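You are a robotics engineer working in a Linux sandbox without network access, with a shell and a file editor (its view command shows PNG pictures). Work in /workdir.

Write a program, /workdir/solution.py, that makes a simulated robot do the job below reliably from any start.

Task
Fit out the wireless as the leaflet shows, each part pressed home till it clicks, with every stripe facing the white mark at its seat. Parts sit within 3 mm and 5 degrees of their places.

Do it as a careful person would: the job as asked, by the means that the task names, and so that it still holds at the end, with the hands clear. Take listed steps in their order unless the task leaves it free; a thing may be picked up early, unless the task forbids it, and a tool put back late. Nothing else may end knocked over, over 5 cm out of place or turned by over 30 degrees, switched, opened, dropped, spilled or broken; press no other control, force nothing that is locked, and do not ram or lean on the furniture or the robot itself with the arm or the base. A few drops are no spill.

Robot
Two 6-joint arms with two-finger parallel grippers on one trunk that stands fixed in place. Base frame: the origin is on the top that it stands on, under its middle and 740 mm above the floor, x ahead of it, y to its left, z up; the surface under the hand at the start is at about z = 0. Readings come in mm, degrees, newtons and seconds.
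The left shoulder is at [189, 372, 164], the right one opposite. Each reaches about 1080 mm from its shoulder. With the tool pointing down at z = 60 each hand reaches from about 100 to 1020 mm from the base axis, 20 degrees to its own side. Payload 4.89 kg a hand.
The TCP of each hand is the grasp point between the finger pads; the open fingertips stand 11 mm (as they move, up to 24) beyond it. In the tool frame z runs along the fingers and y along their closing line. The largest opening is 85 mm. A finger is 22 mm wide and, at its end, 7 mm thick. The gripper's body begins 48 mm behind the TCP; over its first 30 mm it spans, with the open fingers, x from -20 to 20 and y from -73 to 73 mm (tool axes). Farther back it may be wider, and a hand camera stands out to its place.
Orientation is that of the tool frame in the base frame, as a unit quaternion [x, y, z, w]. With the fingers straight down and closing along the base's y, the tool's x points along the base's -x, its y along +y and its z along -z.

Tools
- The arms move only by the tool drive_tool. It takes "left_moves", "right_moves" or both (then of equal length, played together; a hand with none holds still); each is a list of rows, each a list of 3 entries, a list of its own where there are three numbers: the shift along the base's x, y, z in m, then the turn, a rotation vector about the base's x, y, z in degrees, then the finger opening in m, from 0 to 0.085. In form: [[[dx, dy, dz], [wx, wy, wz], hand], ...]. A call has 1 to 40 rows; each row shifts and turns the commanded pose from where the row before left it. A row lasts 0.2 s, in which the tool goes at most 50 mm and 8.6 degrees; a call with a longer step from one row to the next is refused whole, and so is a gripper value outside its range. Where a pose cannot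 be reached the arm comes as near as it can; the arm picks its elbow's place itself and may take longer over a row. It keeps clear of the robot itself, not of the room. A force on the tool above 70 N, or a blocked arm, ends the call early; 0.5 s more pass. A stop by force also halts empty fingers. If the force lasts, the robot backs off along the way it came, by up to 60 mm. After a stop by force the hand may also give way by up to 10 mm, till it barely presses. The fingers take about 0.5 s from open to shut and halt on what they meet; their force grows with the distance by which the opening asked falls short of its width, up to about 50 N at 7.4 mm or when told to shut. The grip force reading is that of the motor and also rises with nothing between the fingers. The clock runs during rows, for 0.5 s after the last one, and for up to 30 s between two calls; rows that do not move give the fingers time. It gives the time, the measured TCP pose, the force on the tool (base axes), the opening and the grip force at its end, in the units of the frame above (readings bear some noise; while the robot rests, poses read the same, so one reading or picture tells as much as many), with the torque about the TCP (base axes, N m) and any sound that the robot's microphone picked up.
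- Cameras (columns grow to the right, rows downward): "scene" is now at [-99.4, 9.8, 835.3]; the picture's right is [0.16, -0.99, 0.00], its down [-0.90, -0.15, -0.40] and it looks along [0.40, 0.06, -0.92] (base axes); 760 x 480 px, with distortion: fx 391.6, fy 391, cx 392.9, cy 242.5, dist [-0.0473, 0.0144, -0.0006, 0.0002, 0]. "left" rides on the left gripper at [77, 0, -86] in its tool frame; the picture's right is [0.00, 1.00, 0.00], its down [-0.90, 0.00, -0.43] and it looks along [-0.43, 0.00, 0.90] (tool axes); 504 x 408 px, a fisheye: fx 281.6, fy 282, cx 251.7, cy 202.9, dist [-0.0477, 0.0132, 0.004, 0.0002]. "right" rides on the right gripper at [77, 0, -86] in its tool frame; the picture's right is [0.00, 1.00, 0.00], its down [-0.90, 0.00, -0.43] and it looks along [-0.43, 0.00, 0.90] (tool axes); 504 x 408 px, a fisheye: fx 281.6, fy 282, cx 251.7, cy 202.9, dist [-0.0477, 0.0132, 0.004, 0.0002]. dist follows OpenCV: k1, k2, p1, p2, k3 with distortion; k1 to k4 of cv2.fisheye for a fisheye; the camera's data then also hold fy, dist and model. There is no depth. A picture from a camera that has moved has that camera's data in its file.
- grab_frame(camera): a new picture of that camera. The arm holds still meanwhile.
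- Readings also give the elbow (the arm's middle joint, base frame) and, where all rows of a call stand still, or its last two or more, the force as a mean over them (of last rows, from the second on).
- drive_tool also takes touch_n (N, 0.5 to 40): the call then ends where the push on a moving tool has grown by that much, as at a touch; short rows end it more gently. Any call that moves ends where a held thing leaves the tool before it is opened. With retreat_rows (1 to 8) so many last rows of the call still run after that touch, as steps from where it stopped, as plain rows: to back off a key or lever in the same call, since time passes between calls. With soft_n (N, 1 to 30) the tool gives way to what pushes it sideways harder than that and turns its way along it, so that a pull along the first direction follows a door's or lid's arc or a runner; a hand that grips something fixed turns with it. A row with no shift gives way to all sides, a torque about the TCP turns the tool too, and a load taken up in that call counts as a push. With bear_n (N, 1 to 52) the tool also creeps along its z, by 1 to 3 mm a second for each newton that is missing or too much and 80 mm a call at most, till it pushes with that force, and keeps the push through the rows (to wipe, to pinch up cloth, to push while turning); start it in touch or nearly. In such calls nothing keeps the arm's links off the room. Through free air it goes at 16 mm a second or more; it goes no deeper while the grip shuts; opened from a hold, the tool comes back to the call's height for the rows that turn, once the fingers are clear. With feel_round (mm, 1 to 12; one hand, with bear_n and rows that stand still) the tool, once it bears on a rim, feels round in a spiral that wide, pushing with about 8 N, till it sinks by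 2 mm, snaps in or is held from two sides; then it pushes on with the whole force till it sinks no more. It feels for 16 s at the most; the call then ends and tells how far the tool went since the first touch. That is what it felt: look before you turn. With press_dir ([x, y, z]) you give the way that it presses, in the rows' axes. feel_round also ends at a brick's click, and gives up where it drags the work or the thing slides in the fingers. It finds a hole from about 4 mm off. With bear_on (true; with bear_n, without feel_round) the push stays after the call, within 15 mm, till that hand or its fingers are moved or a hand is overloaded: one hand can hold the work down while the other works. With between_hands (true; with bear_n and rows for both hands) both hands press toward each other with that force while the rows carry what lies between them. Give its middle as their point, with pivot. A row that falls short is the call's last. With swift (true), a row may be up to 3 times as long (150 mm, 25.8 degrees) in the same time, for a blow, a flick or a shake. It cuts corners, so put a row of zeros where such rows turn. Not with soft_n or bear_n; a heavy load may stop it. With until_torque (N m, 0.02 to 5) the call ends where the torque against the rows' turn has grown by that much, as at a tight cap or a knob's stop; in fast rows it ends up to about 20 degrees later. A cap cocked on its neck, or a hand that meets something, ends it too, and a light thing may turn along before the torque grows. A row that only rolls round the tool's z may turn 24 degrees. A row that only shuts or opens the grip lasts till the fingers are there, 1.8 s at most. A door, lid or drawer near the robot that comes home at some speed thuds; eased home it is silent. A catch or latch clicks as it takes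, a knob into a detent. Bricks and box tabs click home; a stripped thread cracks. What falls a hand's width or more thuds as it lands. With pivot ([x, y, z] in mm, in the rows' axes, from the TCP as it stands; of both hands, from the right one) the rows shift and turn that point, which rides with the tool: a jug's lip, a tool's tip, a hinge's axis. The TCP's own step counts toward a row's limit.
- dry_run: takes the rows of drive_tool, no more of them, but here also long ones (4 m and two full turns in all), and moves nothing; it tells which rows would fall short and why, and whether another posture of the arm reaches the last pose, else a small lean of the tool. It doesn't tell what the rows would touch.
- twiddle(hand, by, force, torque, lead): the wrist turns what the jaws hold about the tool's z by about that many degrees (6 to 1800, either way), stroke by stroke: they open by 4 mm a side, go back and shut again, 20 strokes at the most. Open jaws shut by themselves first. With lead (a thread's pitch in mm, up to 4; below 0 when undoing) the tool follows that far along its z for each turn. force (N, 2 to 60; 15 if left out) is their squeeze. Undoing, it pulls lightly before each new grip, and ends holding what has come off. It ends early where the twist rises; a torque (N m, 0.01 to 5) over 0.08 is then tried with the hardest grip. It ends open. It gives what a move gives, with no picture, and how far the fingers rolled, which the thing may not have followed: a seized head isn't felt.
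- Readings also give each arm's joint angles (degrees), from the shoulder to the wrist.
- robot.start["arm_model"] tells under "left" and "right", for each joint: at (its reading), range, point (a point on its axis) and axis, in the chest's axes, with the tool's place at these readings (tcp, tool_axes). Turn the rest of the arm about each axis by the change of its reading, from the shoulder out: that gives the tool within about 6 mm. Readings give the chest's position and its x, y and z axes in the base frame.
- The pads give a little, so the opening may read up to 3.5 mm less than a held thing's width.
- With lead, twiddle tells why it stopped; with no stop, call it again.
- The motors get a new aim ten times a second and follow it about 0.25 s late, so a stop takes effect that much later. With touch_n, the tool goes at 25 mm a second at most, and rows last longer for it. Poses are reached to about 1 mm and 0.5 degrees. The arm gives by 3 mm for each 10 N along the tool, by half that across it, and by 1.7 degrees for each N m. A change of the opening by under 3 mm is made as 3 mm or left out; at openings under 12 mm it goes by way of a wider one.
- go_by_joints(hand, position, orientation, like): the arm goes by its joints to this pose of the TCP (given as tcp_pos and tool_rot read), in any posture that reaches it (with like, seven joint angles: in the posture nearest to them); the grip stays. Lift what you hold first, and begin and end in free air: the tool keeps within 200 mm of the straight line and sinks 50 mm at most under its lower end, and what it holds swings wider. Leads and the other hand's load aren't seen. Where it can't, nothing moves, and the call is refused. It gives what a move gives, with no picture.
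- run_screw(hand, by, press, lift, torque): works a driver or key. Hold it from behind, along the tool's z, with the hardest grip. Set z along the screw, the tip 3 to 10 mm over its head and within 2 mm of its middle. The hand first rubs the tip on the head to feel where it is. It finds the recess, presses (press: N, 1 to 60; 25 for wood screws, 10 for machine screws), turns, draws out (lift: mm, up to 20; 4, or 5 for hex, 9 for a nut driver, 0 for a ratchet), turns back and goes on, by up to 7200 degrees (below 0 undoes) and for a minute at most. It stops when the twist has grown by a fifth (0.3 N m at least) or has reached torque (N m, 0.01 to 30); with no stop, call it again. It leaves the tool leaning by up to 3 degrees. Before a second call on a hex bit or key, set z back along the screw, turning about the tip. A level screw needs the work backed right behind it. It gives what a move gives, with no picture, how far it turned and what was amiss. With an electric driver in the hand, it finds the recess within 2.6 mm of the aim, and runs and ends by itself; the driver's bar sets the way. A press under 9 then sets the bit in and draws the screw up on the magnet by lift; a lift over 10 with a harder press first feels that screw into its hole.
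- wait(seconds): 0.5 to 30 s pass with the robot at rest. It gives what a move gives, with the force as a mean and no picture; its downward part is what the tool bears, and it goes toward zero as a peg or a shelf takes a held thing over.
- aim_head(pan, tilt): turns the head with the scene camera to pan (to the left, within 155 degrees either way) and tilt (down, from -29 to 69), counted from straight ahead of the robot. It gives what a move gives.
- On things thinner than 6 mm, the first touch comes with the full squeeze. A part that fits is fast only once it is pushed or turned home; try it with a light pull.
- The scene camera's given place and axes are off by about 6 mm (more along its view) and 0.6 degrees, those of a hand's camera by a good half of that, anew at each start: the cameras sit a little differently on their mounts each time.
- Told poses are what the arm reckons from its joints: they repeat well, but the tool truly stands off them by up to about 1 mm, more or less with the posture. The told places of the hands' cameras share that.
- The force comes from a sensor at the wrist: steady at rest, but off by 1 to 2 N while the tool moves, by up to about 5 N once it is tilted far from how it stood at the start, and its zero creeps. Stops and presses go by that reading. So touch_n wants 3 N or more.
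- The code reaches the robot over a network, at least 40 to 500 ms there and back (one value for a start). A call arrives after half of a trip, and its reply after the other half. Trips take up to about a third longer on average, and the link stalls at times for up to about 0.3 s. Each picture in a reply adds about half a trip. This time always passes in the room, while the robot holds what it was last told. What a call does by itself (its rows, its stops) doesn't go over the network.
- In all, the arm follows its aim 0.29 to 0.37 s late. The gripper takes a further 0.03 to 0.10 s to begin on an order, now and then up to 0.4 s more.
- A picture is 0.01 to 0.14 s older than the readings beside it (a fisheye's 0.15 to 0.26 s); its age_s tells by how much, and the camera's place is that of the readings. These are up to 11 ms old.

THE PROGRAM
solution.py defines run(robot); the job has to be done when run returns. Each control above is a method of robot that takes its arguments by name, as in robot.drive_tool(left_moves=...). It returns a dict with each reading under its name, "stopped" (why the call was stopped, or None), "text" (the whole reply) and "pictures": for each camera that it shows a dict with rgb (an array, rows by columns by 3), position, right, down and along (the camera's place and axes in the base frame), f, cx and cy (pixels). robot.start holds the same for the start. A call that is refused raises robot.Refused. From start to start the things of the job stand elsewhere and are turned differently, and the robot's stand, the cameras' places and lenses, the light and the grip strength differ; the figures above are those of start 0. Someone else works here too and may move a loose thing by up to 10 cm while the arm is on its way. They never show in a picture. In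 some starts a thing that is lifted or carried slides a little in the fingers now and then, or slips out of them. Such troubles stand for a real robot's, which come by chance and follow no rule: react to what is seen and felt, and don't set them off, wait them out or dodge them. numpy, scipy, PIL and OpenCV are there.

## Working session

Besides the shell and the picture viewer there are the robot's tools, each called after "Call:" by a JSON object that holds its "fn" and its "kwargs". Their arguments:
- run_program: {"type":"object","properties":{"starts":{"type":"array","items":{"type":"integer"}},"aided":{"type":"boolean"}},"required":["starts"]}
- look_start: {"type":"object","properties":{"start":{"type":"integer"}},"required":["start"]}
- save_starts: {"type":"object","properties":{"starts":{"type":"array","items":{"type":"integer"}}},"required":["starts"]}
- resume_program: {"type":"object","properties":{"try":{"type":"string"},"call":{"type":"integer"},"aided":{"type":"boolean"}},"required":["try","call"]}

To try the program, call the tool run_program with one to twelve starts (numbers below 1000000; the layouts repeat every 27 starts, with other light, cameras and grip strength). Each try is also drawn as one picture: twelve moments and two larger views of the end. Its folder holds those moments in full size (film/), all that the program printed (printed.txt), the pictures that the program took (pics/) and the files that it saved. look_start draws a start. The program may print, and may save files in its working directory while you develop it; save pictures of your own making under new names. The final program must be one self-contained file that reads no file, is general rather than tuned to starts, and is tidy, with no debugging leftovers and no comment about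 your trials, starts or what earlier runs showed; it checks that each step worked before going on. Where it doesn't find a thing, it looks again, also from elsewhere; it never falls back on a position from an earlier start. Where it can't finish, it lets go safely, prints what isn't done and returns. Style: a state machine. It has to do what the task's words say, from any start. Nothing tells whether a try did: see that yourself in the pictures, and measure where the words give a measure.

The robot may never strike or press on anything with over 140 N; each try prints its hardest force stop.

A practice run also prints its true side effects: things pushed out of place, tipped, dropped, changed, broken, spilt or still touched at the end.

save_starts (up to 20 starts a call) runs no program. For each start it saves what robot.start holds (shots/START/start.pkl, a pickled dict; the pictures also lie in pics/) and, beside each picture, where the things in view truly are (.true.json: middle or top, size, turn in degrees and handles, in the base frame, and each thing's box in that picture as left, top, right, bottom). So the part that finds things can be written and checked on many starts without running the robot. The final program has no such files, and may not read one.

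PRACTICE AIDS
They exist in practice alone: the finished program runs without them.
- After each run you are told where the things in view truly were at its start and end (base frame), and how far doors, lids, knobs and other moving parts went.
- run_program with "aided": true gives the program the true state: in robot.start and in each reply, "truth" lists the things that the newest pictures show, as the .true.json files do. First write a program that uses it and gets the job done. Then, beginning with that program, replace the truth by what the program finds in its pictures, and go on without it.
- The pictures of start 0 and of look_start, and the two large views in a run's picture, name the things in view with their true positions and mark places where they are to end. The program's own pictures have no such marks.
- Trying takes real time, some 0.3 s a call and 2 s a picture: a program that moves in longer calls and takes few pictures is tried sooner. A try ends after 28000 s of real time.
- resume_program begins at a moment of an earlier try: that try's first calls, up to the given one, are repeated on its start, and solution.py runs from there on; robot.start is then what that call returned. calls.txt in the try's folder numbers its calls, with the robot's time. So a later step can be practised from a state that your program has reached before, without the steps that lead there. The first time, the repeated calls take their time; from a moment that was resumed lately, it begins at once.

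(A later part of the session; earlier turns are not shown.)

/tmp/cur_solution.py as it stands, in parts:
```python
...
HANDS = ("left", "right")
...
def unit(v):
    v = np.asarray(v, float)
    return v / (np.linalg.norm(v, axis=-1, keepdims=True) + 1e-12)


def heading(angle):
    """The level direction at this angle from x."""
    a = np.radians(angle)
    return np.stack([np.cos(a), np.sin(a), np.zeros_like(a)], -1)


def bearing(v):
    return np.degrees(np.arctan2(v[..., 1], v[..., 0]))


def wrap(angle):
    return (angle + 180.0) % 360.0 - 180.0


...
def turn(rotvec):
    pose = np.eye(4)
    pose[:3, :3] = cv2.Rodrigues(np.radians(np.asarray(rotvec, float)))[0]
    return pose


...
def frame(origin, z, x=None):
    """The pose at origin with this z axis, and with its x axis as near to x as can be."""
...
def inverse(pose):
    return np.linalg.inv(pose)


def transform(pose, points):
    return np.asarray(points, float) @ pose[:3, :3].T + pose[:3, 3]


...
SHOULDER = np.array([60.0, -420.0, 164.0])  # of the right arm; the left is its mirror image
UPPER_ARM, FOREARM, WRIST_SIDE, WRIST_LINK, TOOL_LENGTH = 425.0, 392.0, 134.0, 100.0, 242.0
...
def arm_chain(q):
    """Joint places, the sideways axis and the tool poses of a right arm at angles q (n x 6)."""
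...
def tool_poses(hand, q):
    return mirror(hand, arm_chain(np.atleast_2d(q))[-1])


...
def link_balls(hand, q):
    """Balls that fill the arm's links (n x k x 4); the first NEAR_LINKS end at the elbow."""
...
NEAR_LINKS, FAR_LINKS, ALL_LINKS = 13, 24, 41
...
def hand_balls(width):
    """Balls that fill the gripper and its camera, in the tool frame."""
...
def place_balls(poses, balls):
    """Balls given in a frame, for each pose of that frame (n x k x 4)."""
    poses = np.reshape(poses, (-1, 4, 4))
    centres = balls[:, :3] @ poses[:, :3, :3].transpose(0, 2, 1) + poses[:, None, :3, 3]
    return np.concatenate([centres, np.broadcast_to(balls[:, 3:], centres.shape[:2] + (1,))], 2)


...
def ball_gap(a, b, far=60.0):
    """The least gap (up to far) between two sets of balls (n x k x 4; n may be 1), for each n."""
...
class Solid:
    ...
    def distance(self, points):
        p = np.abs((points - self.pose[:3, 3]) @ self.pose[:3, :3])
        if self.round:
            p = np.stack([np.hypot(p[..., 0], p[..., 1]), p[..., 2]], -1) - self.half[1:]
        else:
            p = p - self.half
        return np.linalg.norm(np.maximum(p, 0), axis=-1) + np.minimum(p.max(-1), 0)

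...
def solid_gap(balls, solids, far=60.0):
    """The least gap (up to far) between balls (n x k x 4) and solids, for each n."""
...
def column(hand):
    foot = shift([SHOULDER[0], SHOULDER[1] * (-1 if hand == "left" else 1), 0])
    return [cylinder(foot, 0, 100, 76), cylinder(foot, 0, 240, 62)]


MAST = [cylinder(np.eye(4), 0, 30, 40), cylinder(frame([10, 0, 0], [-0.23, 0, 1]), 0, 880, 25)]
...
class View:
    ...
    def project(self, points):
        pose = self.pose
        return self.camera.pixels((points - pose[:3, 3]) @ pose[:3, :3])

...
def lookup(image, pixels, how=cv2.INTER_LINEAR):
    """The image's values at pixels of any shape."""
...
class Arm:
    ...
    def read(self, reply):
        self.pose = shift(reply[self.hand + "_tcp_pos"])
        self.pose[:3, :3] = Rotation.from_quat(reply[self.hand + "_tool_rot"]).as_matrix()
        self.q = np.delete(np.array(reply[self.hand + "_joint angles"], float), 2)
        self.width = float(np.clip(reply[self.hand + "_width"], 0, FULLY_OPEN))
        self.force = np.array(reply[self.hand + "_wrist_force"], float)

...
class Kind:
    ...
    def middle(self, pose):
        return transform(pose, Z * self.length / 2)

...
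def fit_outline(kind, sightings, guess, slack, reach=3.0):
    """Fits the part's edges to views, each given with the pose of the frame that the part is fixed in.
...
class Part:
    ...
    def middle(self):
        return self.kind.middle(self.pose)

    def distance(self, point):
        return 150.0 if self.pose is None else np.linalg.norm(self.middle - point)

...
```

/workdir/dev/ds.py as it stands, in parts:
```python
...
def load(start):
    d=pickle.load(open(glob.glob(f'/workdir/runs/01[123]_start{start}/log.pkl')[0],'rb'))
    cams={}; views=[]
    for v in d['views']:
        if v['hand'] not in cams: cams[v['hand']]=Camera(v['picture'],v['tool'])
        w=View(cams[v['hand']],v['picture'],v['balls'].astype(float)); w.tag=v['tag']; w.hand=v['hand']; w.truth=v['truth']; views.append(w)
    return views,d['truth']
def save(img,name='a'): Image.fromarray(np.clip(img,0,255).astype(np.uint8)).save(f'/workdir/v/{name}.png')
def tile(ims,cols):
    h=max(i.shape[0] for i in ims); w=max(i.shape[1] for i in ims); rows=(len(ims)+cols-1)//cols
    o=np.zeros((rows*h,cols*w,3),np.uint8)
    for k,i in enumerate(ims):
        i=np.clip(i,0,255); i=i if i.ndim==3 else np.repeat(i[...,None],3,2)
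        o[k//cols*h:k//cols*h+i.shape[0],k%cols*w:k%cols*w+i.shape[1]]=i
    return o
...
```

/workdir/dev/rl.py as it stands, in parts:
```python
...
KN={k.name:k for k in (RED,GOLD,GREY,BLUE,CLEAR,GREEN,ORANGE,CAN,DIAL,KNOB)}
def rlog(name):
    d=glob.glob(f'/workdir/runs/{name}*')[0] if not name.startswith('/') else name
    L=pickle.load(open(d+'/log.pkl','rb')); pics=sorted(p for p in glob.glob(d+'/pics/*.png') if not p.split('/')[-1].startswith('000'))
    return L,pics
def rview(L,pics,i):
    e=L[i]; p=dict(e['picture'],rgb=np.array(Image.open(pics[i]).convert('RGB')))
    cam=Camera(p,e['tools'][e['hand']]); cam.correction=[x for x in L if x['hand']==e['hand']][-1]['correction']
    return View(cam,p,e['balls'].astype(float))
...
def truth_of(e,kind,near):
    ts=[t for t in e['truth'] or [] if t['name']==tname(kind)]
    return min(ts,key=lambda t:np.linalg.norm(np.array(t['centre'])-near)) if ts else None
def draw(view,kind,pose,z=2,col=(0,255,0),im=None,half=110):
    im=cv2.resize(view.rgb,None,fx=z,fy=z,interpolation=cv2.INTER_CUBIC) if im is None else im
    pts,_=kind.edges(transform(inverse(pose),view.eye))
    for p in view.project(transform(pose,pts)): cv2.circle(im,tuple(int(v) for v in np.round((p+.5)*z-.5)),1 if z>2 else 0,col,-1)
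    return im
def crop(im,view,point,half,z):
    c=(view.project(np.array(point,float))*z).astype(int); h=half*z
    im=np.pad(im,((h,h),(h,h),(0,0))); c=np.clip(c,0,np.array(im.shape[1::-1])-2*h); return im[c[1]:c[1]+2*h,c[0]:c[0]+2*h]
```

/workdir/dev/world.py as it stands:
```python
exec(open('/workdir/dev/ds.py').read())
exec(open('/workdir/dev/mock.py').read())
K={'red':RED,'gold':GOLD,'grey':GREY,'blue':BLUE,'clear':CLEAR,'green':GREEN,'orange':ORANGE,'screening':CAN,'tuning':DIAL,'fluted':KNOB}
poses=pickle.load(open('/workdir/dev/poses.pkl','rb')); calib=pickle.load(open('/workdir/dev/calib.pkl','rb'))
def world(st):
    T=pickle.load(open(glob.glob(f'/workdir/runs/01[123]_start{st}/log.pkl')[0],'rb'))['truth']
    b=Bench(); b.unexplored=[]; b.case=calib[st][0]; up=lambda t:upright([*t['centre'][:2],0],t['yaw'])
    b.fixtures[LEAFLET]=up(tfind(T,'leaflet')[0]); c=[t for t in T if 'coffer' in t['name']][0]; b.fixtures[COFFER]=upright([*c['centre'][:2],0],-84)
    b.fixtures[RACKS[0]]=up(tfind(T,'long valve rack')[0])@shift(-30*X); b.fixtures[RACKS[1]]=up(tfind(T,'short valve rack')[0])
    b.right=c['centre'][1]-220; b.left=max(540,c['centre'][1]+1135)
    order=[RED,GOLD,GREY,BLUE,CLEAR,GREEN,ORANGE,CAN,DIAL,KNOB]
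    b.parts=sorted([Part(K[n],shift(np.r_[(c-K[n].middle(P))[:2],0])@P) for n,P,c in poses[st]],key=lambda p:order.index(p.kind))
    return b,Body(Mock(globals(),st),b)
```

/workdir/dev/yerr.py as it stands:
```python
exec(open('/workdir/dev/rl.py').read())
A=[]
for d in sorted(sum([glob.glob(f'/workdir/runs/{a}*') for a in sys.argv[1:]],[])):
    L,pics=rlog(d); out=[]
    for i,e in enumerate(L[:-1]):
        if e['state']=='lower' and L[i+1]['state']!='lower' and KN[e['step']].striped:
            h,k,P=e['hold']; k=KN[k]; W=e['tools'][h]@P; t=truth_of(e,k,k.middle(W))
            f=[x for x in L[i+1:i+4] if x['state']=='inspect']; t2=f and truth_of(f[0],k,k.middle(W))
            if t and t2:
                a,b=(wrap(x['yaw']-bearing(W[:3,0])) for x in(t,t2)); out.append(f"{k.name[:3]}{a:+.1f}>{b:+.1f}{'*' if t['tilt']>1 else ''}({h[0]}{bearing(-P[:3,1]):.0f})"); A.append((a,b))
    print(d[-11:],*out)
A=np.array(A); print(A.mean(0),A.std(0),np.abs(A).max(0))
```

Call:
{"fn": "run_program", "kwargs": {"starts": [0,1], "aided": true}}

```text
start 0: the program ran to its end; ended at 50 s after 450 calls; force stops 0; side effects: none; picture: runs/019_start0/film.png
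truly, at the start (base frame, mm): wireless case middle [336.0, 135.0, 33.0], turned -90.0 degrees; red valve middle [195.0, 508.0, 15.0], turned 22.0 degrees; gold valve middle [320.0, 346.0, 15.0], turned 13.0 degrees; grey valve middle [267.0, 610.0, 21.0], turned 56.0 degrees; clear valve middle [426.0, -360.0, 19.0], turned 66.0 degrees; blue valve middle [149.0, 164.0, 17.0], turned -154.0 degrees; green coil middle [401.0, 453.0, 15.0], turned 109.0 degrees; screening can middle [171.0, 269.0, 22.0], turned 114.0 degrees; orange coil middle [391.0, -251.0, 15.0], turned -88.0 degrees; screening can middle [417.0, -163.0, 22.0], turned 108.0 degrees; fluted knob middle [157.0, 353.0, 9.0], turned -176.0 degrees; fluted knob middle [139.0, -44.0, 9.0], turned 81.0 degrees; tuning dial middle [118.0, -276.0, 11.0], turned 154.0 degrees; wireless leaflet middle [606.0, 204.0, 133.0], turned -97.0 degrees; stall preserve middle [491.0, 1026.0, 53.0], turned -91.0 degrees; short valve rack middle [266.0, -165.0, 11.0], turned -90.0 degrees
truly, at the end (base frame, mm): wireless case middle [336.0, 135.0, 33.0], turned -90.0 degrees; red valve middle [195.0, 508.0, 15.0], turned 22.0 degrees; gold valve middle [320.0, 346.0, 15.0], turned 13.0 degrees; grey valve middle [267.0, 610.0, 21.0], turned 56.0 degrees; clear valve middle [426.0, -360.0, 19.0], turned 66.0 degrees; blue valve middle [149.0, 164.0, 17.0], turned -154.0 degrees; green coil middle [401.0, 453.0, 15.0], turned 109.0 degrees; screening can middle [171.0, 269.0, 22.0], turned 114.0 degrees; orange coil middle [391.0, -251.0, 15.0], turned -88.0 degrees; screening can middle [417.0, -163.0, 22.0], turned 108.0 degrees; fluted knob middle [157.0, 353.0, 9.0], turned -176.0 degrees; fluted knob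 middle [139.0, -44.0, 9.0], turned 81.0 degrees; tuning dial middle [118.0, -276.0, 11.0], turned 154.0 degrees; wireless leaflet middle [606.0, 204.0, 133.0], turned -97.0 degrees; stall preserve middle [491.0, 1026.0, 53.0], turned -91.0 degrees; short valve rack middle [266.0, -165.0, 11.0], turned -90.0 degrees
right hand would fall short: row 15, 16, 17, 18, 19, 20, 21, 22, 23, 24, 25, 26, 27, 28, 29, 30, 31, 32, 33, 34, 35, 36, 37, 38, 39, 40 (row 15: the arm would meet the other arm; short by 14.0 mm and 1.0 degrees; no clear posture reaches the last pose from here)
right hand would fall short: row 33, 34, 35, 36, 37, 38, 39, 40 (row 33: the arm would meet the robot's body; short by 5.0 mm and 1.0 degrees; no clear posture reaches the last pose from here; it does with the tool turned by [-2.0, 11.0, 10.0] degrees about the base axes)
450

start 1: the program ran to its end; ended at 70 s after 450 calls; force stops 0; side effects: none; picture: runs/019_start1/film.png
truly, at the start (base frame, mm): wireless case middle [297.0, -67.0, 33.0], turned -28.0 degrees; red valve middle [152.0, 254.0, 15.0], turned -33.0 degrees; gold valve middle [253.0, 173.0, 15.0], turned -10.0 degrees; grey valve middle [425.0, 308.0, 18.0], turned 108.0 degrees; clear valve middle [292.0, -509.0, 19.0], turned -67.0 degrees; blue valve middle [324.0, -448.0, 17.0], turned 23.0 degrees; green coil middle [469.0, 252.0, 16.0], turned 26.0 degrees; screening can middle [330.0, 196.0, 22.0], turned 152.0 degrees; orange coil middle [390.0, -350.0, 15.0], turned 48.0 degrees; screening can middle [399.0, -280.0, 22.0], turned 152.0 degrees; fluted knob middle [286.0, 371.0, 9.0], turned -68.0 degrees; fluted knob middle [443.0, -473.0, 9.0], turned -3.0 degrees; tuning dial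 middle [532.0, -309.0, 11.0], turned -52.0 degrees; wireless leaflet middle [622.0, -36.0, 133.0], turned -88.0 degrees; coffer lid middle [645.0, -525.0, 59.0], turned to -0.0 degrees (shut 0.0, open 100.0); spares coffer middle [646.0, -525.0, 28.0], turned -84.0 degrees
truly, at the end (base frame, mm): wireless case middle [297.0, -67.0, 33.0], turned -28.0 degrees; red valve middle [152.0, 254.0, 15.0], turned -33.0 degrees; gold valve middle [253.0, 173.0, 15.0], turned -10.0 degrees; grey valve middle [425.0, 308.0, 18.0], turned 108.0 degrees; clear valve middle [292.0, -509.0, 19.0], turned -67.0 degrees; blue valve middle [324.0, -448.0, 17.0], turned 23.0 degrees; green coil middle [469.0, 252.0, 16.0], turned 26.0 degrees; screening can middle [330.0, 196.0, 22.0], turned 152.0 degrees; orange coil middle [390.0, -350.0, 15.0], turned 48.0 degrees; screening can middle [399.0, -280.0, 22.0], turned 152.0 degrees; fluted knob middle [286.0, 371.0, 9.0], turned -68.0 degrees; fluted knob middle [443.0, -473.0, 9.0], turned -3.0 degrees; tuning dial middle [532.0, -309.0, 11.0], turned -52.0 degrees; wireless leaflet middle [622.0, -36.0, 133.0], turned -88.0 degrees; coffer lid middle [645.0, -525.0, 59.0], turned to -0.0 degrees (shut 0.0, open 100.0); spares coffer middle [646.0, -525.0, 28.0], turned -84.0 degrees
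truly, parts that move: coffer lid turns from 0 (shut) to 100 (open) degrees: -0 at the start, -0 to -0 on the way, -0 at the end
left hand would fall short: row 34, 35, 36, 37, 38, 39, 40 (row 34: the arm would meet the robot's body; short by 3.0 mm and 1.0 degrees; no clear posture reaches the last pose from here; it does with the tool turned by [12.0, 9.0, -1.0] degrees about the base axes)
right hand would fall short: row 38, 39, 40 (row 38: the arm would meet the other arm; short by 11.0 mm and 0.0 degrees; another posture of the arm reaches the last pose)
450
```

```bash
cd /workdir && cat > /tmp/c2.py <<'E'
exec(open('/workdir/dev/rl.py').read())
import re,collections
D=sum([pickle.load(open(f'/workdir/runs/019_start{s}/dry.pkl','rb')) for s in (0,1)],[])
names=np.array(['sh']*3+['upper']*10+['elbow']*4+['fore']*10+['wrist1']*5+['wrist2']*4+['wrist3']*5+['finger']*(len(hand_balls(85.))-12)+['body']*12)
def B(h,q):
    return np.concatenate([link_balls(h,q),place_balls(tool_poses(h,q),hand_balls(85.))],1)
S=[];cnt=collections.Counter()
for ah,QA,QB,text in D:
    bh=HANDS[1-HANDS.index(ah)]
    m=re.findall(r'(\w+) hand would fall short: row (\d+)[^(]*\(row \d+: ([^;]*)',text)
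    if not m: cnt['ok']+=1; S.append((ah,bh,QA,QB,40,'ok')); continue
    m.sort(key=lambda x:int(x[1])); h,row,why=m[0]; row=int(row)-1
    cnt[(why,h==bh,row>15)]+=1
    if h==bh and row>15: S.append((ah,bh,QA,QB,row,why))
print(cnt)
res=collections.defaultdict(list)
for ah,bh,QA,QB,row,why in S:
    if 'other arm' in why:
        a=B(ah,QA[-1:])[0]; b=B(bh,QB[row:row+1])[0]
        d=np.linalg.norm(a[:,None,:3]-b[:,:3],axis=2)-a[:,3:]-b[:,3]; i,j=np.unravel_index(d.argmin(),d.shape)
        res[tuple(sorted((names[i],names[j])))].append(int(d.min()))
for k,v in sorted(res.items()): print(*k,sorted(v))
pickle.dump(S,open('/tmp/S.pkl','wb'))
E
python3 /tmp/c2.py
```

```text
Counter({'ok': 297, ("the arm would meet the robot's body", True, True): 269, ('the arm would meet the other arm', True, False): 176, ('the arm would meet the other arm', True, True): 155, ("the arm would meet the robot's body", True, False): 2, ("the arm would meet the robot's body", False, False): 1})
body elbow [14, 19, 20, 27]
body fore [8, 8, 12, 12]
body sh [5, 12, 12, 15, 19]
body upper [6, 7, 12, 21, 25, 38]
body wrist1 [2, 4, 7, 7, 9, 9, 9, 10, 12, 12, 13, 17, 17, 24, 24]
body wrist2 [5]
body wrist3 [6, 7, 9, 15]
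elbow elbow [35]
elbow wrist1 [2, 20, 21, 26, 35]
elbow wrist2 [15, 15]
elbow wrist3 [4, 8, 17, 20, 23, 25, 33, 33, 34, 37, 40]
finger fore [4, 11, 13, 20, 25]
finger sh [0, 2, 9, 9, 16, 22, 22, 32, 36]
finger upper [14, 27]
finger wrist1 [0, 2, 2, 4, 4, 4, 4, 7, 8, 10, 10, 11, 12, 12, 14, 14, 14, 16, 17, 18, 18, 20, 22, 23]
finger wrist3 [-1, 4, 8]
fore fore [18]
fore wrist1 [5, 14, 14, 23, 27, 35]
fore wrist3 [4, 6, 14, 21]
upper wrist1 [1, 4, 7, 8, 9, 9, 9, 9, 11, 13, 13, 19]
upper wrist2 [-11]
upper wrist3 [-6, 24]
wrist1 wrist1 [2, 6, 13, 14, 17, 19, 20, 21, 21]
wrist1 wrist2 [10, 13]
wrist1 wrist3 [1, 4, 5, 5, 10, 11, 11, 12, 12, 12, 12, 12, 13, 15, 16, 20]
wrist3 wrist3 [1]
```

```bash
cd /workdir && cat >> /tmp/c2.py <<'E'
print('-----')
rows=[]
for ah,bh,QA,QB,row,why in S:
    if 'other arm' in why:
        a=B(ah,QA[-1:])[0]; b=B(bh,QB[row:row+1])[0]
        d=np.linalg.norm(a[:,None,:3]-b[:,:3],axis=2)-a[:,3:]-b[:,3]; i,j=np.unravel_index(d.argmin(),d.shape)
        if d.min()>21:
            def loc(h,q,v,i):
                f=np.array([1,-1 if h=='left' else 1,1]); el,wr,ce,side,P=arm_chain(q[None]); v=v*f
                if i<17: u=unit(el[0]-SHOULDER); return 'side %.1f along %.1f'%(v@side[0],v@u)
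                if i<27: u=unit(wr[0]-el[0]); return 'side %.1f along %.1f'%(v@side[0],v@u)
                link=unit(ce[0]-wr[0]-WRIST_SIDE*side[0]); return 'side %.1f link %.1f z %.1f'%(v@side[0],v@link,v@P[0,:3,2])
            v=unit(b[j,:3]-a[i,:3]); rows.append((int(d.min()),names[i],i,loc(ah,QA[-1],v,i),'|',names[j],j,loc(bh,QB[row],-v,j)))
for r in sorted(rows): print(*r)
print('body')
out=[]
for ah,bh,QA,QB,row,why in S:
    if 'body' in why:
        b=B(bh,QB[row:row+1]); links,tool=b[:,:41],b[:,41:]; own=column(bh)
        g=dict(tn=ball_gap(tool,links[:,:NEAR_LINKS])-25,ll=ball_gap(links[:,FAR_LINKS+3:],links[:,:NEAR_LINKS-3])-25,lo=solid_gap(links[:,FAR_LINKS:],own)-28,to=solid_gap(tool,own)-21,oc=solid_gap(b,column(ah))-20,m=solid_gap(b,MAST)-20)
        k=min(g,key=lambda k:g[k][0]); i=np.argmin(np.min([s.distance(b[0,:,:3])-b[0,:,3] for s in MAST],0))
        out.append((int(g[k][0]),k,names[i],i,np.round(b[0,i,:3])))
for o in sorted(out,key=lambda o:o[0])[-22:]: print(*o)
print(collections.Counter(o[1] for o in out))
E
python3 /tmp/c2.py | sed -n '/-----/,$p'
```

```text
-----
21 upper 5 side 0.6 along -0.2 | body 163 side 0.9 link -0.4 z 0.6
21 wrist1 27 side -0.3 link 0.8 z -0.5 | wrist1 31 side 0.8 link -0.4 z 0.4
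21 wrist1 28 side -0.1 link 0.4 z -0.9 | wrist1 31 side 0.9 link -0.4 z 0.7
21 wrist1 31 side 0.5 link -0.2 z -0.9 | elbow 14 side -0.1 along -0.3
21 wrist3 36 side 0.4 link 0.5 z -0.8 | fore 23 side 0.9 along 0.1
22 sh 0 side -0.2 along 0.6 | finger 72 side 0.2 link -0.9 z 0.3
22 sh 0 side -0.2 along 0.6 | finger 72 side 0.2 link -0.9 z 0.3
22 wrist1 28 side -0.1 link 1.0 z -0.1 | finger 144 side 0.6 link -0.8 z -0.0
23 fore 18 side -0.4 along 0.0 | wrist1 31 side 0.6 link -0.4 z 0.6
23 wrist1 27 side 0.1 link 0.5 z -0.7 | finger 115 side 0.5 link -0.0 z 0.8
23 wrist3 36 side 0.9 link -0.4 z -0.7 | elbow 16 side -0.0 along 0.2
24 upper 10 side 0.4 along -0.1 | wrist3 36 side 0.9 link -0.3 z -0.4
24 wrist1 27 side -0.2 link 0.1 z -0.9 | body 158 side 0.6 link 0.4 z 0.4
24 wrist1 27 side -0.3 link 0.7 z -0.6 | body 164 side 0.7 link -0.3 z 0.6
25 body 163 side 0.8 link -0.0 z -0.0 | upper 10 side 0.7 along 0.0
25 fore 25 side -0.6 along -0.2 | finger 115 side 0.2 link -0.5 z 0.8
25 wrist3 36 side 0.7 link 0.7 z -0.2 | elbow 16 side 0.5 along 0.0
26 elbow 16 side 0.6 along -0.1 | wrist1 31 side 1.0 link -0.1 z -0.1
27 body 163 side 0.9 link -0.4 z -0.7 | elbow 16 side 0.9 along -0.1
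27 finger 128 side 0.7 link 0.6 z -0.0 | upper 11 side 0.2 along -0.2
27 fore 25 side -0.6 along -0.2 | wrist1 31 side 0.5 link -0.5 z 0.7
32 sh 0 side 0.1 along -0.4 | finger 128 side 0.6 link -0.8 z -0.0
33 elbow 16 side 0.9 along -0.1 | wrist3 36 side 0.9 link 0.3 z -0.4
33 wrist3 36 side 0.6 link 0.4 z -0.8 | elbow 16 side 0.4 along -0.2
34 wrist3 36 side 0.5 link 0.7 z -0.7 | elbow 16 side 0.7 along 0.0
35 elbow 16 side 0.3 along 0.9 | elbow 16 side 0.8 along 0.2
35 elbow 16 side 0.6 along 0.3 | wrist1 31 side 0.4 link -0.8 z 0.3
35 fore 18 side -0.3 along 0.1 | wrist1 31 side 0.5 link -0.6 z 0.6
36 sh 0 side -0.1 along 0.3 | finger 97 side 0.3 link -0.9 z 0.2
37 elbow 16 side 0.9 along -0.2 | wrist3 36 side 0.9 link 0.4 z -0.3
38 upper 11 side 0.5 along -0.0 | body 163 side 0.9 link -0.1 z -0.1
40 wrist3 39 side -0.0 link 1.0 z 0.1 | elbow 16 side 1.0 along 0.2
body
-1 tn elbow 13 [ 88. 262. 558.]
-1 tn sh 2 [ 62. 262. 164.]
0 tn elbow 16 [-112. -136.  467.]
0 tn elbow 13 [  85. -202.  529.]
0 tn elbow 16 [-68. 159. 507.]
0 tn sh 2 [  58. -262.  164.]
0 tn elbow 14 [ -16. -163.  501.]
0 tn elbow 13 [  85. -202.  529.]
0 tn elbow 16 [-68. 159. 507.]
0 tn elbow 16 [-112. -136.  467.]
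0 tn elbow 13 [  85. -202.  529.]
0 to sh 2 [  30. -265.  164.]
0 tn elbow 13 [ 60. 338. 582.]
0 tn elbow 13 [ 60. 338. 582.]
0 to elbow 16 [ -34. -195.  542.]
0 tn elbow 14 [ -14. -133.  476.]
15 m elbow 16 [ 46.  18. 364.]
15 m elbow 16 [ 46.  18. 364.]
16 m elbow 16 [ 52.  10. 349.]
17 m elbow 16 [ 52.  11. 350.]
17 m elbow 16 [ 52.  11. 350.]
18 m elbow 16 [ 56.   6. 340.]
Counter({'tn': 178, 'm': 71, 'to': 17, 'lo': 3})
```

```bash
cd /workdir && python3 dev/summ.py 018 | cut -c1-900; ls runs/018_start4; grep -h feel_round runs/018_*/calls.txt | head -3 | cut -c1-400
```

```text
== 018_start1
 |#0 cwd /workdir/runs/018_start1|
dial   #17 h11.8 felt 1.4 [-2.4 2.2] a0.7 TAMP F30.5 i0.97 [-0.2 -0.6 4.5] -1.0 T [0.5 0.6 0.5] yaw -1.0
knob   #23 h11.3 felt 0.4 [-2.6 1.7] TAMP F41.1 i0.97 [ 0.1 -0.3 -0.2] 0.0 T [0.3 -0.3 0 ] yaw 103.0
red va #28 s+0/1.2 m0.06 h15.4 felt 2.6 [-2. -0.1] TAMP F37.8 i0.96 [-0.2 -0.3 0.4] 1.3 T [-0.3 -0.4 0.5] yaw 1.0
blue v #39 s+0/1.03 m0.06 h11.6 felt 2.1 [-4. 4.3] TAMP F25.9 i0.9 [ 0.4 -0.3 -0.1] 2.0 T [0.4 0.7 0 ] yaw 3.0
       #50
== 018_start4
 |#0 cwd /workdir/runs/018_start4|
dial   #16 h10.9 felt 1.6 [-1.2 1.1] a0.5 F33.8 i0.9 [ 0.1 -0.7 4.5] 0.1 T [0.8 0.4 0.5] yaw 0.0
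knob   #22 h8.7 |#26 press: the knob does not click| h6.1 TAMP |#29 the knob does not click| i0.06 [-0.1 0. 0.1] 0.0 i0.06 [-0.3 -0.1 0.1] 0.0 i0.03 [-0. 0.1 -0. ] 0.0 |#29 inspect: the knob is not seen in its seat| SEARCH |#32 search: no place to go to can be reached| SEARCH |#46 approach: the knob is not where it was| SEARCH SEARCH SEARCH SEARCH
red va #79 s-5/0.8 m0.12 |#87 SHORT right hand out of reach, approached as far as the arm can: row 2 (row 2: the arm would meet the other arm; short b| |#87 come_over_seat: the right arm fell short| s-4/0.94 m0.63 |#91 SHORT right hand out of reach, approached as far as the arm can: row 2 (row 2: the arm would meet the other arm; short b| |#91 come_over_seat: the right arm fell short| s-6/0.82 m0.23 h16.5 felt 4.2 [-2.1 1.3] F30.1 i0.92 [0.4 0.1 0.6] -0.9 T [0.7 0.3 0.5] yaw 1.0
blue v #98 s-5/0.92 m0.19 h6.7 |#108 press: the blue valve does not click| |#108 SHORT left hand out of reach, approached as far as the arm can: row 5 (row 5: the arm would meet the other arm; short by| |#108 measure: the left arm fell short| s-1/1.18 m0.03 h10.8 felt 2.1 [-4.7 -1.3] F20.2 i0.84 [-0.1 -0.5 0. ] -0.6 T [0.6 -0.2 0 ] yaw -1.0
       #115 |#115 Not done: knob at VOLUME|
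== 018_start5
 |#0 cwd /workdir/runs/018_start5|
dial   #16 h12.1 felt 1.7 [-3.4 1. ] a-0.4 TAMP F19.3 i0.95 [-0.2 -0.6 4.5] 1.0 T [-0.2 -0.5 0.5] yaw 0.0
knob   #22 h9.4 felt 0.1 [-1.1 2.2] TAMP F19.8 i1.0 [ 0.2 -0.3 -0.7] 0.0 T [-0.5 1. 0 ] yaw 145.0
red va #27 s-5/0.83 m0.32 h14.8 felt 2.7 [-1.5 0.4] TAMP F40.2 i0.9 [-0. -0.3 0.7] -3.9 T [0 1.1 0.5] yaw -3.0
blue v #38 |#40 pass_to_top: the other hand did not get the blue valve| LAY_DOWN s-5/1.09 m0.1 |#54 SHORT left hand out of reach, approached as far as the arm can: row 1 (row 1: the arm would meet the other arm; short by| |#54 come_over_seat: the left arm fell short| s+1/1.08 m0.46 |#58 SHORT left hand out of reach, approached as far as the arm can: row 1 (row 1: the arm would meet the other arm; short by| |#58 come_over_seat: the left arm fell short| LAY_DOWN PASS_BACK s+6/1.11 m0.04 |#66 SHORT left hand out of reach, approached as far as the arm can: row 1 (row 1: the arm would meet the other arm; short by| |#66 come_over_seat: the left arm fell short| s+6/1.11 m0.09 |#70 SHORT left hand out of reach, approached as far as the arm can: row 1 (row 1: the arm would meet the other arm; short by| |#70 come_over_seat: the left arm fell short| LAY_DOWN PASS_BACK LAY_DOWN
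       #72 |#72 Not done: blue valve at V5|
== 018_start6
 |#0 cwd /workdir/runs/018_start6|
dial   #17 h11.6 felt 1.0 [-2.3 3.4] a0.5 F21.3 i1.0 [ 0.2 -0.5 3.7] -0.0 T [-0.3 0 0.5] yaw 0.0
knob   #23 h11.1 felt 0.4 [-2.1 2.2] F34.6 i1.0 [-0. -0.4 0.7] 0.0 T [-0.2 -0.1 0 ] yaw -67.0
red va #28 s-4/1.13 m0.04 h1.6 F25.9 i0.95 [-0. -0.1 0.3] 0.6 T [0.1 -0.1 0.5] yaw 0.0
blue v #39 s+0/1.22 m0.22 h1.7 F20.6 i0.94 [0.6 0. 0.8] -2.3 T [0.1 0.1 0 ] yaw -2.0
       #50
== 018_start9
 |#0 cwd /workdir/runs/018_start9|
red va #17 s-3/1.2 m0.24 h3.7 F26.8 i0.98 [-0.2 -0.2 -0.1] 0.5 T [-0.8 -1.5 0.5] yaw 0.0
gold v #28 s+1/1.3 m0.06 h2.0 F44.7 i0.97 [-0. -0.5 0.7] 0.5 T [-0.6 -0.7 0.5] yaw 1.0
grey v #39 |#39 SHORT right hand out of reach, approached as far as the arm can: row 21 (row 21: the arm would meet the robot's body; sh| |#39 approach: the right arm fell short| s+1/1.09 m0.03 h1.7 F34.9 i0.9 [ 0.3 -0.5 0.6] 2.6 T [-0.4 -0.8 0 ] yaw 3.0
       #51
calls.txt
film
film.png
log.pkl
pics
printed.txt
solution.py
trace.txt
```

```bash
cd /workdir && python3 dev/yerr.py 015 018; cat dev/mocktest.py; cat dev/ed.py
```

```text
015_start10 red+0.5>-0.5*(r-9) gol-0.1>-0.1*(l-171) gre-0.0>-0.0(l10) blu-0.5>-0.5*(r-171) cle-0.0>-0.0(l-170) gre-0.3>-0.3(l-171) ora-0.7>+0.3(l-171) dia+2.7>+1.7(l-118)
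/015_start2 red-0.6>+0.4(l9) gol-1.5>-1.5(l-173) gre+1.1>+1.1*(r10) blu-0.6>-0.6(l9) cle-0.6>-0.6(r8) gre+1.0>-0.0(r-171) ora-0.7>-0.7(r8) dia+2.3>+2.3(l102)
/015_start3 red+0.7>+0.7(l-170) gol-1.4>-1.4(r-172) gre-1.1>-1.1*(l-172) blu+1.9>+0.9(r10) cle-0.9>-0.9(l8) gre+1.2>+1.2(l-170) ora+1.9>+2.9*(r11) dia+1.2>+6.2(r-82)
/015_start9 red+0.6>+0.6(l-170) gol-0.5>-0.5(r8) blu-0.2>-0.2(l-139) cle-1.2>-1.2(r8) gre-0.3>-0.3(r-172) ora-1.3>-1.3*(l9) dia-0.5>-0.5(r100)
/018_start1 dia+0.0>-1.0(r-140) red+0.8>+0.8(l-143) blu+0.8>+2.8(r4)
/018_start4 dia-1.1>-0.1(r89) red+0.8>+0.8(l-171) blu-0.3>-1.3(r-14)
/018_start5 dia-0.1>-0.1(r-120) red-0.7>-2.7(l-154)
/018_start6 dia-0.1>-0.1(r89) red-0.6>+0.4(l161) blu-1.6>-1.6(l-36)
/018_start9 red-0.1>-0.1(l-171) gol+0.4>+0.4(r-171) gre+2.8>+2.8(r156)
[0.06 0.15] [1.09 1.49] [2.8  6.18]
import sys
_a=sys.argv[1:]; sys.argv=sys.argv[:1]
exec(open('/workdir/dev/world.py').read())
import collections
rng=np.random.default_rng(int(_a[1]) if len(_a)>1 else 0)
Bench.find_parts_near=lambda self,view,point,*a,**k:[p for p in self.loose_parts() if p.pose is not None]
Hold.refit=lambda self,*a:True
Lookout.case_stayed=lambda *a:True
class V: pass
Body.look=lambda self,arm:(setattr(self.robot,'t',self.robot.t+1),V())[1]
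mouth_darkness=lambda *a:rng.choice([0,1.])
_take=take
def take(body,arm,kind,grip,from_top):
    body.robot.hold[arm.hand]=grip.width-.4; return _take(body,arm,kind,grip,from_top)
def measure(body,hold):
    present(body,hold)
    for r in (SHOWN_ROLLS[::-1] if hold.arm.roll>0 else SHOWN_ROLLS): body.roll(hold.arm,r); body.look(hold.arm)
    if hold.kind.striped:
        body.roll(hold.arm,rng.uniform(-165,165))
        if not hold.stripe_known: hold.pose=hold.pose@turn(Z*rng.uniform(0,360)); hold.stripe_known=True
dial_turned=lambda views,pose:(pose,1)
fit_outline=lambda k,s,p,*a,**kw:(p,1)
shade_round=lambda v,p,a:np.zeros(len(a))
def lower(self): self.body.feel(self.hold.arm,self.over_seat(0),5); self.body.heard='snap'; self.free_force=np.zeros(3); return self.press
Job.lower=lower
cpu=collections.Counter(); cnt=collections.Counter(); sim=collections.Counter()
_p=print
for st in eval(_a[0]):
    b,body=world(st); job=Job(body.robot); job.bench,job.body=b,body; job.lookout=Lookout(body,b); msgs=[]
    for a in body.arms: b.make_room_for(a.balls()[0]); body.glide(a,shift(Z*(370-a.pose[2,3]))@a.pose)
    state=job.next_step; t0=time.process_time(); print=lambda *a:None
    while state:
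        n=state.__name__; t=time.process_time(); s=body.robot.t
        if n in('pass_back','lay_down'): msgs.append(f'{job.step.kind.name}:{n}')
        if n=='search': msgs.append('SEARCH'); job.part.pose=keep; job.troubles+=3; state=job.approach; continue
        if job.part is not None and job.part.pose is not None: keep=job.part.pose
        try: state=state()
        except Trouble as e:
            msgs.append(f'{job.step.kind.name}:{n}:{e}'); job.troubles+=1
            if isinstance(e,Lost): job.lose_part()
            state=job.finish if job.troubles>10 else job.recover
        cpu[n]+=time.process_time()-t; cnt[n]+=1; sim[n]+=body.robot.t-s
    print=_p; print(st,f't{body.robot.t:.0f} cpu{time.process_time()-t0:.0f}',[s.kind.name for s in job.undone],[f'{m} x{c}' if c>1 else m for m,c in collections.Counter(msgs).items()],flush=True)
print({n:(cnt[n],round(cpu[n]/cnt[n],2),round(sim[n]/cnt[n],1)) for n in cnt})
def sub(p,a,b,n=1):
    p='/workdir/'+p; s=open(p).read(); assert s.count(a)>=1,(p,a); assert n==0 or s.count(a)==1,('ambiguous',a); open(p,'w').write(s.replace(a,b))
def cut(p,a,b,new):
    """replace from a up to (not including) b"""
    p='/workdir/'+p; s=open(p).read(); i=s.index(a); j=s.index(b,i+1) if b else len(s); open(p,'w').write(s[:i]+new+s[j:])
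```

```bash
cd /workdir && cat > /tmp/c3.py <<'E'
exec(open('/workdir/dev/rl.py').read())
ims=[]
for run,name in (('018_start9','grey valve'),('015_start3','orange coil'),('015_start3','blue valve'),('018_start6','blue valve')):
    L,pics=rlog(run); k=KN[name]
    idx=[i for i,e in enumerate(L) if e['step']==name and e['state']=='measure'][-4:]
    P=L[idx[-1]+1]['hold'][2]; h=L[idx[-1]]['hold'][0]
    for i in idx:
        v=rview(L,pics,i); W=L[i]['tools'][h]@P
        im=draw(v,k,W,4)
        for p in v.project(transform(W,[[0,-15.4,z] for z in (12,38)])): cv2.circle(im,tuple(int(x) for x in np.round((p+.5)*4-.5)),2,(255,0,0),-1)
        ims.append(cv2.resize(crop(im,v,transform(W,[0,0,35]),55,4),(330,330),interpolation=cv2.INTER_AREA))
save(tile(ims,4))
E
python3 /tmp/c3.py
```

```text
(no output)
```

View /workdir/v/a.png

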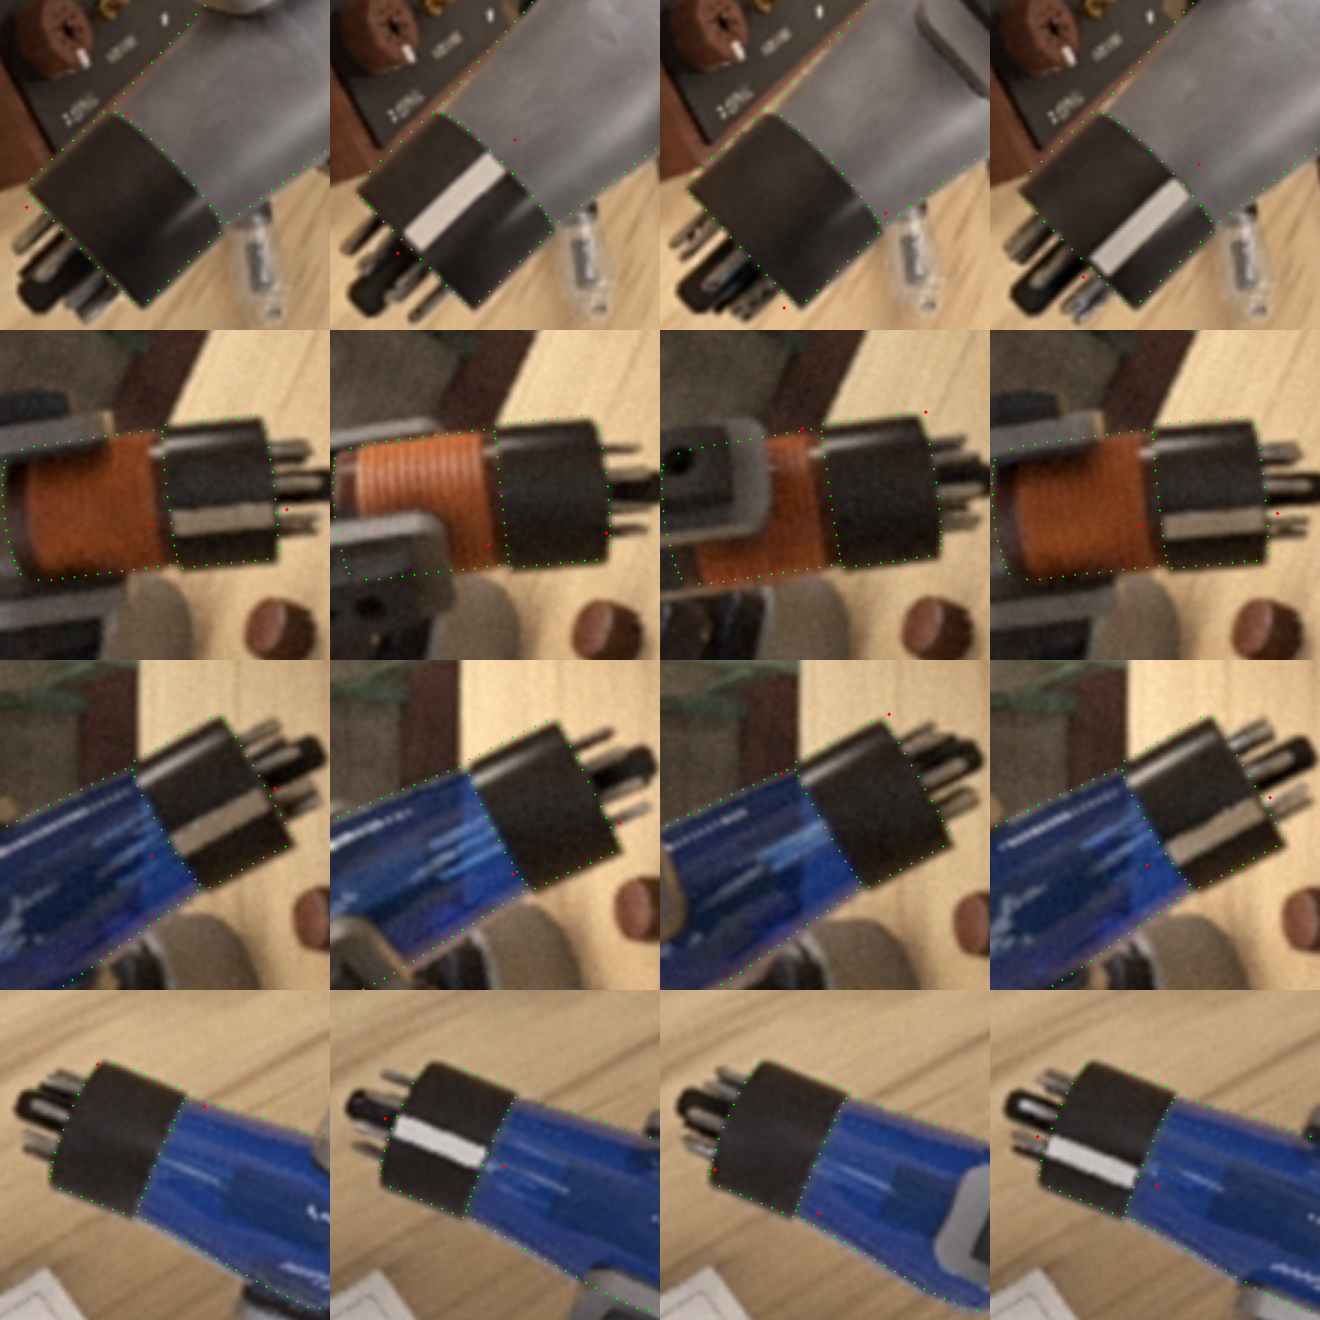

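```bash
cd /workdir && cat > dev/stripe_set.py <<'E'
"""collects measure sightings with the true stripe: /tmp/stripes.pkl"""
exec(open('/workdir/dev/rl.py').read())
S=[]
for d in sorted(sum([glob.glob(f'/workdir/runs/{a}*') for a in sys.argv[1:]],[])):
    L,pics=rlog(d)
    for i,e in enumerate(L[:-1]):
        if e['state']=='lower' and KN[e['step']].plugs and L[i-1]['state']=='come_over_seat' and L[i-2]['state']=='measure':
            h,k,P=e['hold']; k=KN[k]; T=e['tools'][h]; W=T@P; t=truth_of(e,k,k.middle(W))
            if not t: continue
            true=P@turn(Z*wrap(t['yaw']-bearing(W[:3,0])))
            js=[j for j in range(i-8,i-1) if L[j]['state']=='measure' and all(L[m]['state']=='measure' for m in range(j,i-1))][-5:]
            group=[]
            for j in js:
                v=rview(L,pics,j); tool=L[j]['tools'][h]
                pose,share=fit_outline(k,[(v,tool)],true,(3,3,3,3,3),3.5)
                pose=frame(pose[:3,3],pose[:3,2],true[:3,0])
                facing=bearing(transform(inverse(tool@pose),v.eye))
                ang=facing+np.arange(-80,80.1,.5); out={}
                for r in (15,15.4,15.8):
                    pts=heading(ang)*r+np.arange(17.0,31.5,1.0)[:,None,None]*Z
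                    out[r]=lookup(v.rgb.astype(np.float32),v.project(transform(tool@pose,pts))).mean(2)
                group.append(dict(off=wrap(-90-facing),img=out,dist=np.linalg.norm(v.eye-(tool@pose)[:3,3])))
            S.append((d[-11:],k.name,h,group))
pickle.dump(S,open('/tmp/stripes.pkl','wb')); print(len(S))
E
python3 dev/stripe_set.py 014 015 018 && cat > /tmp/c4.py <<'E'
import pickle,numpy as np
np.set_printoptions(suppress=True,linewidth=200,precision=2)
S=pickle.load(open('/tmp/stripes.pkl','rb'))
A=np.arange(-80,80.1,.5)
def cen(sh,off,lo,hi):
    near=np.abs(A-off)<15; s=sh[near]; top=np.median(sh[np.abs(A-off)<4]); bg=np.percentile(s,10)
    w=np.clip((s-bg)/(top-bg)-lo,0,hi-lo); return A[near]@w/w.sum()
def edge(sh,off):
    g=np.gradient(sh); out=[]
    for sgn in(1,-1):
        near=np.abs(A-(off-sgn*7.3))<6; w=np.maximum(sgn*g[near],0); w=np.maximum(w-0.4*w.max(),0); out.append(A[near]@w/w.sum())
    return np.mean(out)
for r in (15,15.4,15.8):
  for name,f in dict(log=lambda im,o:cen(np.median(np.log(im+20),0),o,.3,.8),lin=lambda im,o:cen(np.median(im,0),o,.4,.8),lin2=lambda im,o:cen(np.mean(im,0),o,.45,.9),sq=lambda im,o:cen(np.mean(im**2.2,0),o,.3,.9),edge=lambda im,o:edge(np.mean(im,0),o)).items():
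    R=np.array([(g['off'],f(g['img'][r],g['off'])-g['off'],j==len(G)-1) for _,_,_,G in S for j,g in enumerate(G) if abs(g['off'])<45])
    sl=np.polyfit(R[:,0],R[:,1],1); last=R[R[:,2]==1]
    print(r,name,len(R),'slope',sl*[30,1],'std',R[:,1].std().round(2),'last',last[:,1].std().round(2),np.abs(last[:,1]).max().round(1))
r=15.4
for d,k,h,G in S: print(d[4:],k[:4],h[0],[(round(g['off']),round(edge(np.mean(g['img'][r],0),g['off'])-g['off'],1)) for g in G if abs(g['off'])<50].__repr__().replace('np.float64',''),end=';  ')
E
python3 /tmp/c4.py
```

```text
44
15 log 75 slope [ 2.54 -0.15] std 1.93 last 1.37 2.6
15 lin 75 slope [ 2.49 -0.13] std 1.91 last 1.34 2.5
15 lin2 75 slope [ 2.44 -0.12] std 1.88 last 1.32 2.6
15 sq 75 slope [ 2.4  -0.12] std 1.86 last 1.3 2.5
15 edge 75 slope [ 2.11 -0.09] std 1.65 last 1.32 2.4
15.4 log 75 slope [ 1.53 -0.15] std 1.38 last 0.97 2.7
15.4 lin 75 slope [ 1.44 -0.11] std 1.34 last 0.93 2.8
15.4 lin2 75 slope [ 1.41 -0.1 ] std 1.34 last 0.93 2.9
15.4 sq 75 slope [ 1.38 -0.09] std 1.33 last 0.92 2.9
15.4 edge 75 slope [ 1.31 -0.09] std 1.22 last 0.98 3.0
15.8 log 75 slope [ 0.53 -0.14] std 1.0 last 0.76 3.2
15.8 lin 75 slope [ 0.47 -0.1 ] std 0.99 last 0.72 3.3
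15.8 lin2 75 slope [ 0.42 -0.09] std 0.99 last 0.73 3.4
15.8 sq 75 slope [ 0.38 -0.09] std 0.98 last 0.72 3.4
15.8 edge 75 slope [ 0.43 -0.1 ] std 0.9 last 0.77 3.4
_start0 red  l [(-22, (-1.2))];  _start0 grey r [(-20, (-0.7))];  _start0 gree r [(-18, (-0.7)), (-16, (-0.8))];  start10 red  r [(29, (0.8)), (-17, (-0.5))];  start10 gold l [(12, (0.1))];  start10 grey l [(-37, (-1.4)), (-7, (-0.1))];  start10 blue r [(48, (2.5)), (10, (-0.6))];  start10 blue r [(19, (0.6))];  start10 blue r [(18, (1.0))];  start10 blue r [(-34, (-1.2)), (-2, (0.2))];  start10 blue r [(-36, (-1.1)), (-2, (0.4))];  start10 gree l [(4, (0.2))];  start10 oran l [(-18, (-0.8)), (17, (0.8))];  _start2 red  l [(2, (1.1)), (-16, (0.6))];  _start2 gold l [(15, (1.4))];  _start2 grey r [(20, (0.2)), (-12, (-1.1))];  _start2 blue l [(-5, (0.6))];  _start2 clea r [(37, (1.4)), (18, (0.9))];  _start2 gree r [(-6, (-0.8)), (-20, (-0.9))];  _start2 oran r [(40, (1.6)), (14, (0.8))];  _start3 red  l [(18, (1.0)), (-22, (-0.7))];  _start3 gold r [(-13, (-0.6)), (23, (1.2))];  _start3 grey l [(24, (1.1)), (16, (1.0))];  _start3 blue r [(-11, (-1.5)), (-18, (-1.9))];  _start3 clea l [(19, (0.8))];  _start3 gree l [(20, (0.5)), (-20, (-1.2))];  _start3 oran r [(-17, (-1.6)), (-18, (-2.0))];  _start9 red  l [(31, (1.8)), (-17, (-0.6))];  _start9 gold r [(17, (0.7)), (3, (0.5))];  _start9 blue l [(-41, (-1.7)), (-4, (0.1))];  _start9 clea r [(-40, (-1.6)), (32, (1.1))];  _start9 gree r [(-2, (-0.6)), (10, (0.3))];  _start9 oran l [(16, (1.3))];  _start1 red  l [(-8, (-0.4)), (-19, (-0.8))];  _start1 blue r [(-15, (-0.6)), (-19, (-0.9))];  _start4 red  l [(6, (-0.4)), (50, (2.9)), (6, (-0.6))];  _start4 blue r [(45, (4.0)), (15, (0.5))];  _start4 blue r [(35, (0.4)), (19, (0.4))];  _start5 red  l [(47, (3.8)), (14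, (0.9))];  _start6 red  l [(7, (0.6))];  _start6 blue l [(3, (1.2)), (19, (1.6))];  _start9 red  l [(35, (2.3)), (-5, (0.3))];  _start9 gold r [(-14, (-0.8)), (8, (-0.5))];  _start9 grey r [(-1, (-3.9)), (20, (-3.0))];  
```

```bash
cd /workdir && cat > dev/slides.py <<'E'
"""in-hand changes by the truth, between successive looks"""
exec(open('/workdir/dev/rl.py').read())
for d in sorted(sum([glob.glob(f'/workdir/runs/{a}*') for a in sys.argv[1:]],[])):
    L,pics=rlog(d); last=None; out=[]
    for i,e in enumerate(L):
        if not e['hold']: last=None; continue
        h,k,P=e['hold']; k=KN[k]; T=e['tools'][h]; W=T@P; t=truth_of(e,k,k.middle(W))
        if not t: continue
        c=transform(inverse(T),t['centre']); y=wrap(t['yaw']-bearing(T[:3,0])) if t['tilt']<8 and T[2,2]<-.99 else None
        if last and last[0]==(h,k):
            dc=c-last[1]; dy=None if y is None or last[2] is None else wrap(y-last[2])
            if np.linalg.norm(dc)>2.2 or dy and abs(dy)>1.6: out.append(f"{k.name[:4]}#{i}:{last[3][:4]}>{e['state'][:4]}{np.round(T[:3,:3]@dc,0)}{'' if dy is None else round(dy)}")
        last=((h,k),c,y,e['state'])
    print(d[-11:],*out)
E
python3 dev/slides.py 014 015 018; python3 dev/herr.py 018_start9
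```

```text
/014_start0
014_start10 red #27:come>lowe[-0. -0. -3.]0
/014_start9 red #23:meas>meas[ 1. -2. -2.] red #25:meas>come[ 0. -0. -3.]
015_start10 red #24:meas>meas[-1.  1. -2.] gold#34:meas>meas[-1. -2. -2.] gold#36:meas>come[ 0. -0. -4.] blue#81:meas>meas[ 3.  1. -0.] clea#93:meas>come[ 0.  1. -4.]
/015_start2
/015_start3 gold#30:gras>pass[-1. -2. -2.] grey#44:meas>meas[ 2.  1. -1.] blue#58:meas>come[-1.  0.  3.] oran#91:meas>come[-1.  0. -4.]
/015_start9 blue#47:meas>meas[ 2. -0. -1.] gree#65:gras>pass[ 3.  0. -1.] oran#79:meas>meas[ 1. -2.  0.] can#94:meas>meas[ 2. -1. -0.] knob#117:come>lowe[-1.  1.  0.]3
/018_start1
/018_start4 knob#24:gras>come[ 1. -0.  3.]-1 knob#26:lowe>meas[ 1. -0.  2.]
/018_start5 blue#58:meas>pass[-1. -2. -1.]
/018_start6
/018_start9 red #22:meas>meas[ 1. -1. -3.] grey#49:come>lowe[0. 1. 0.]4
== s/018_start9
26 red va l  meas [0.1 0.5 1.5] come [0.1 1.4 2.9] lowe [-0.7  0.9  1.9] tilt 1 held tilt [ 0.5 -0.3] case [0.5 2.2] -0.2
37 gold v r  meas [ 0.  -0.4  0.3] come [ 0.6 -0.5  1.1] lowe [0.4 0.1 0.5] tilt 0 held tilt [-0.7 -0.2] case [0.2 0.7] -0.3
49 grey v r  meas [-0.4 -0.9  1. ] come [0.5 0.2 0.3] lowe [ 0.5 -0.6 -0.2] tilt 1 held tilt [-0.5 -0.5] case [0.4 0.1] -0.3
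```

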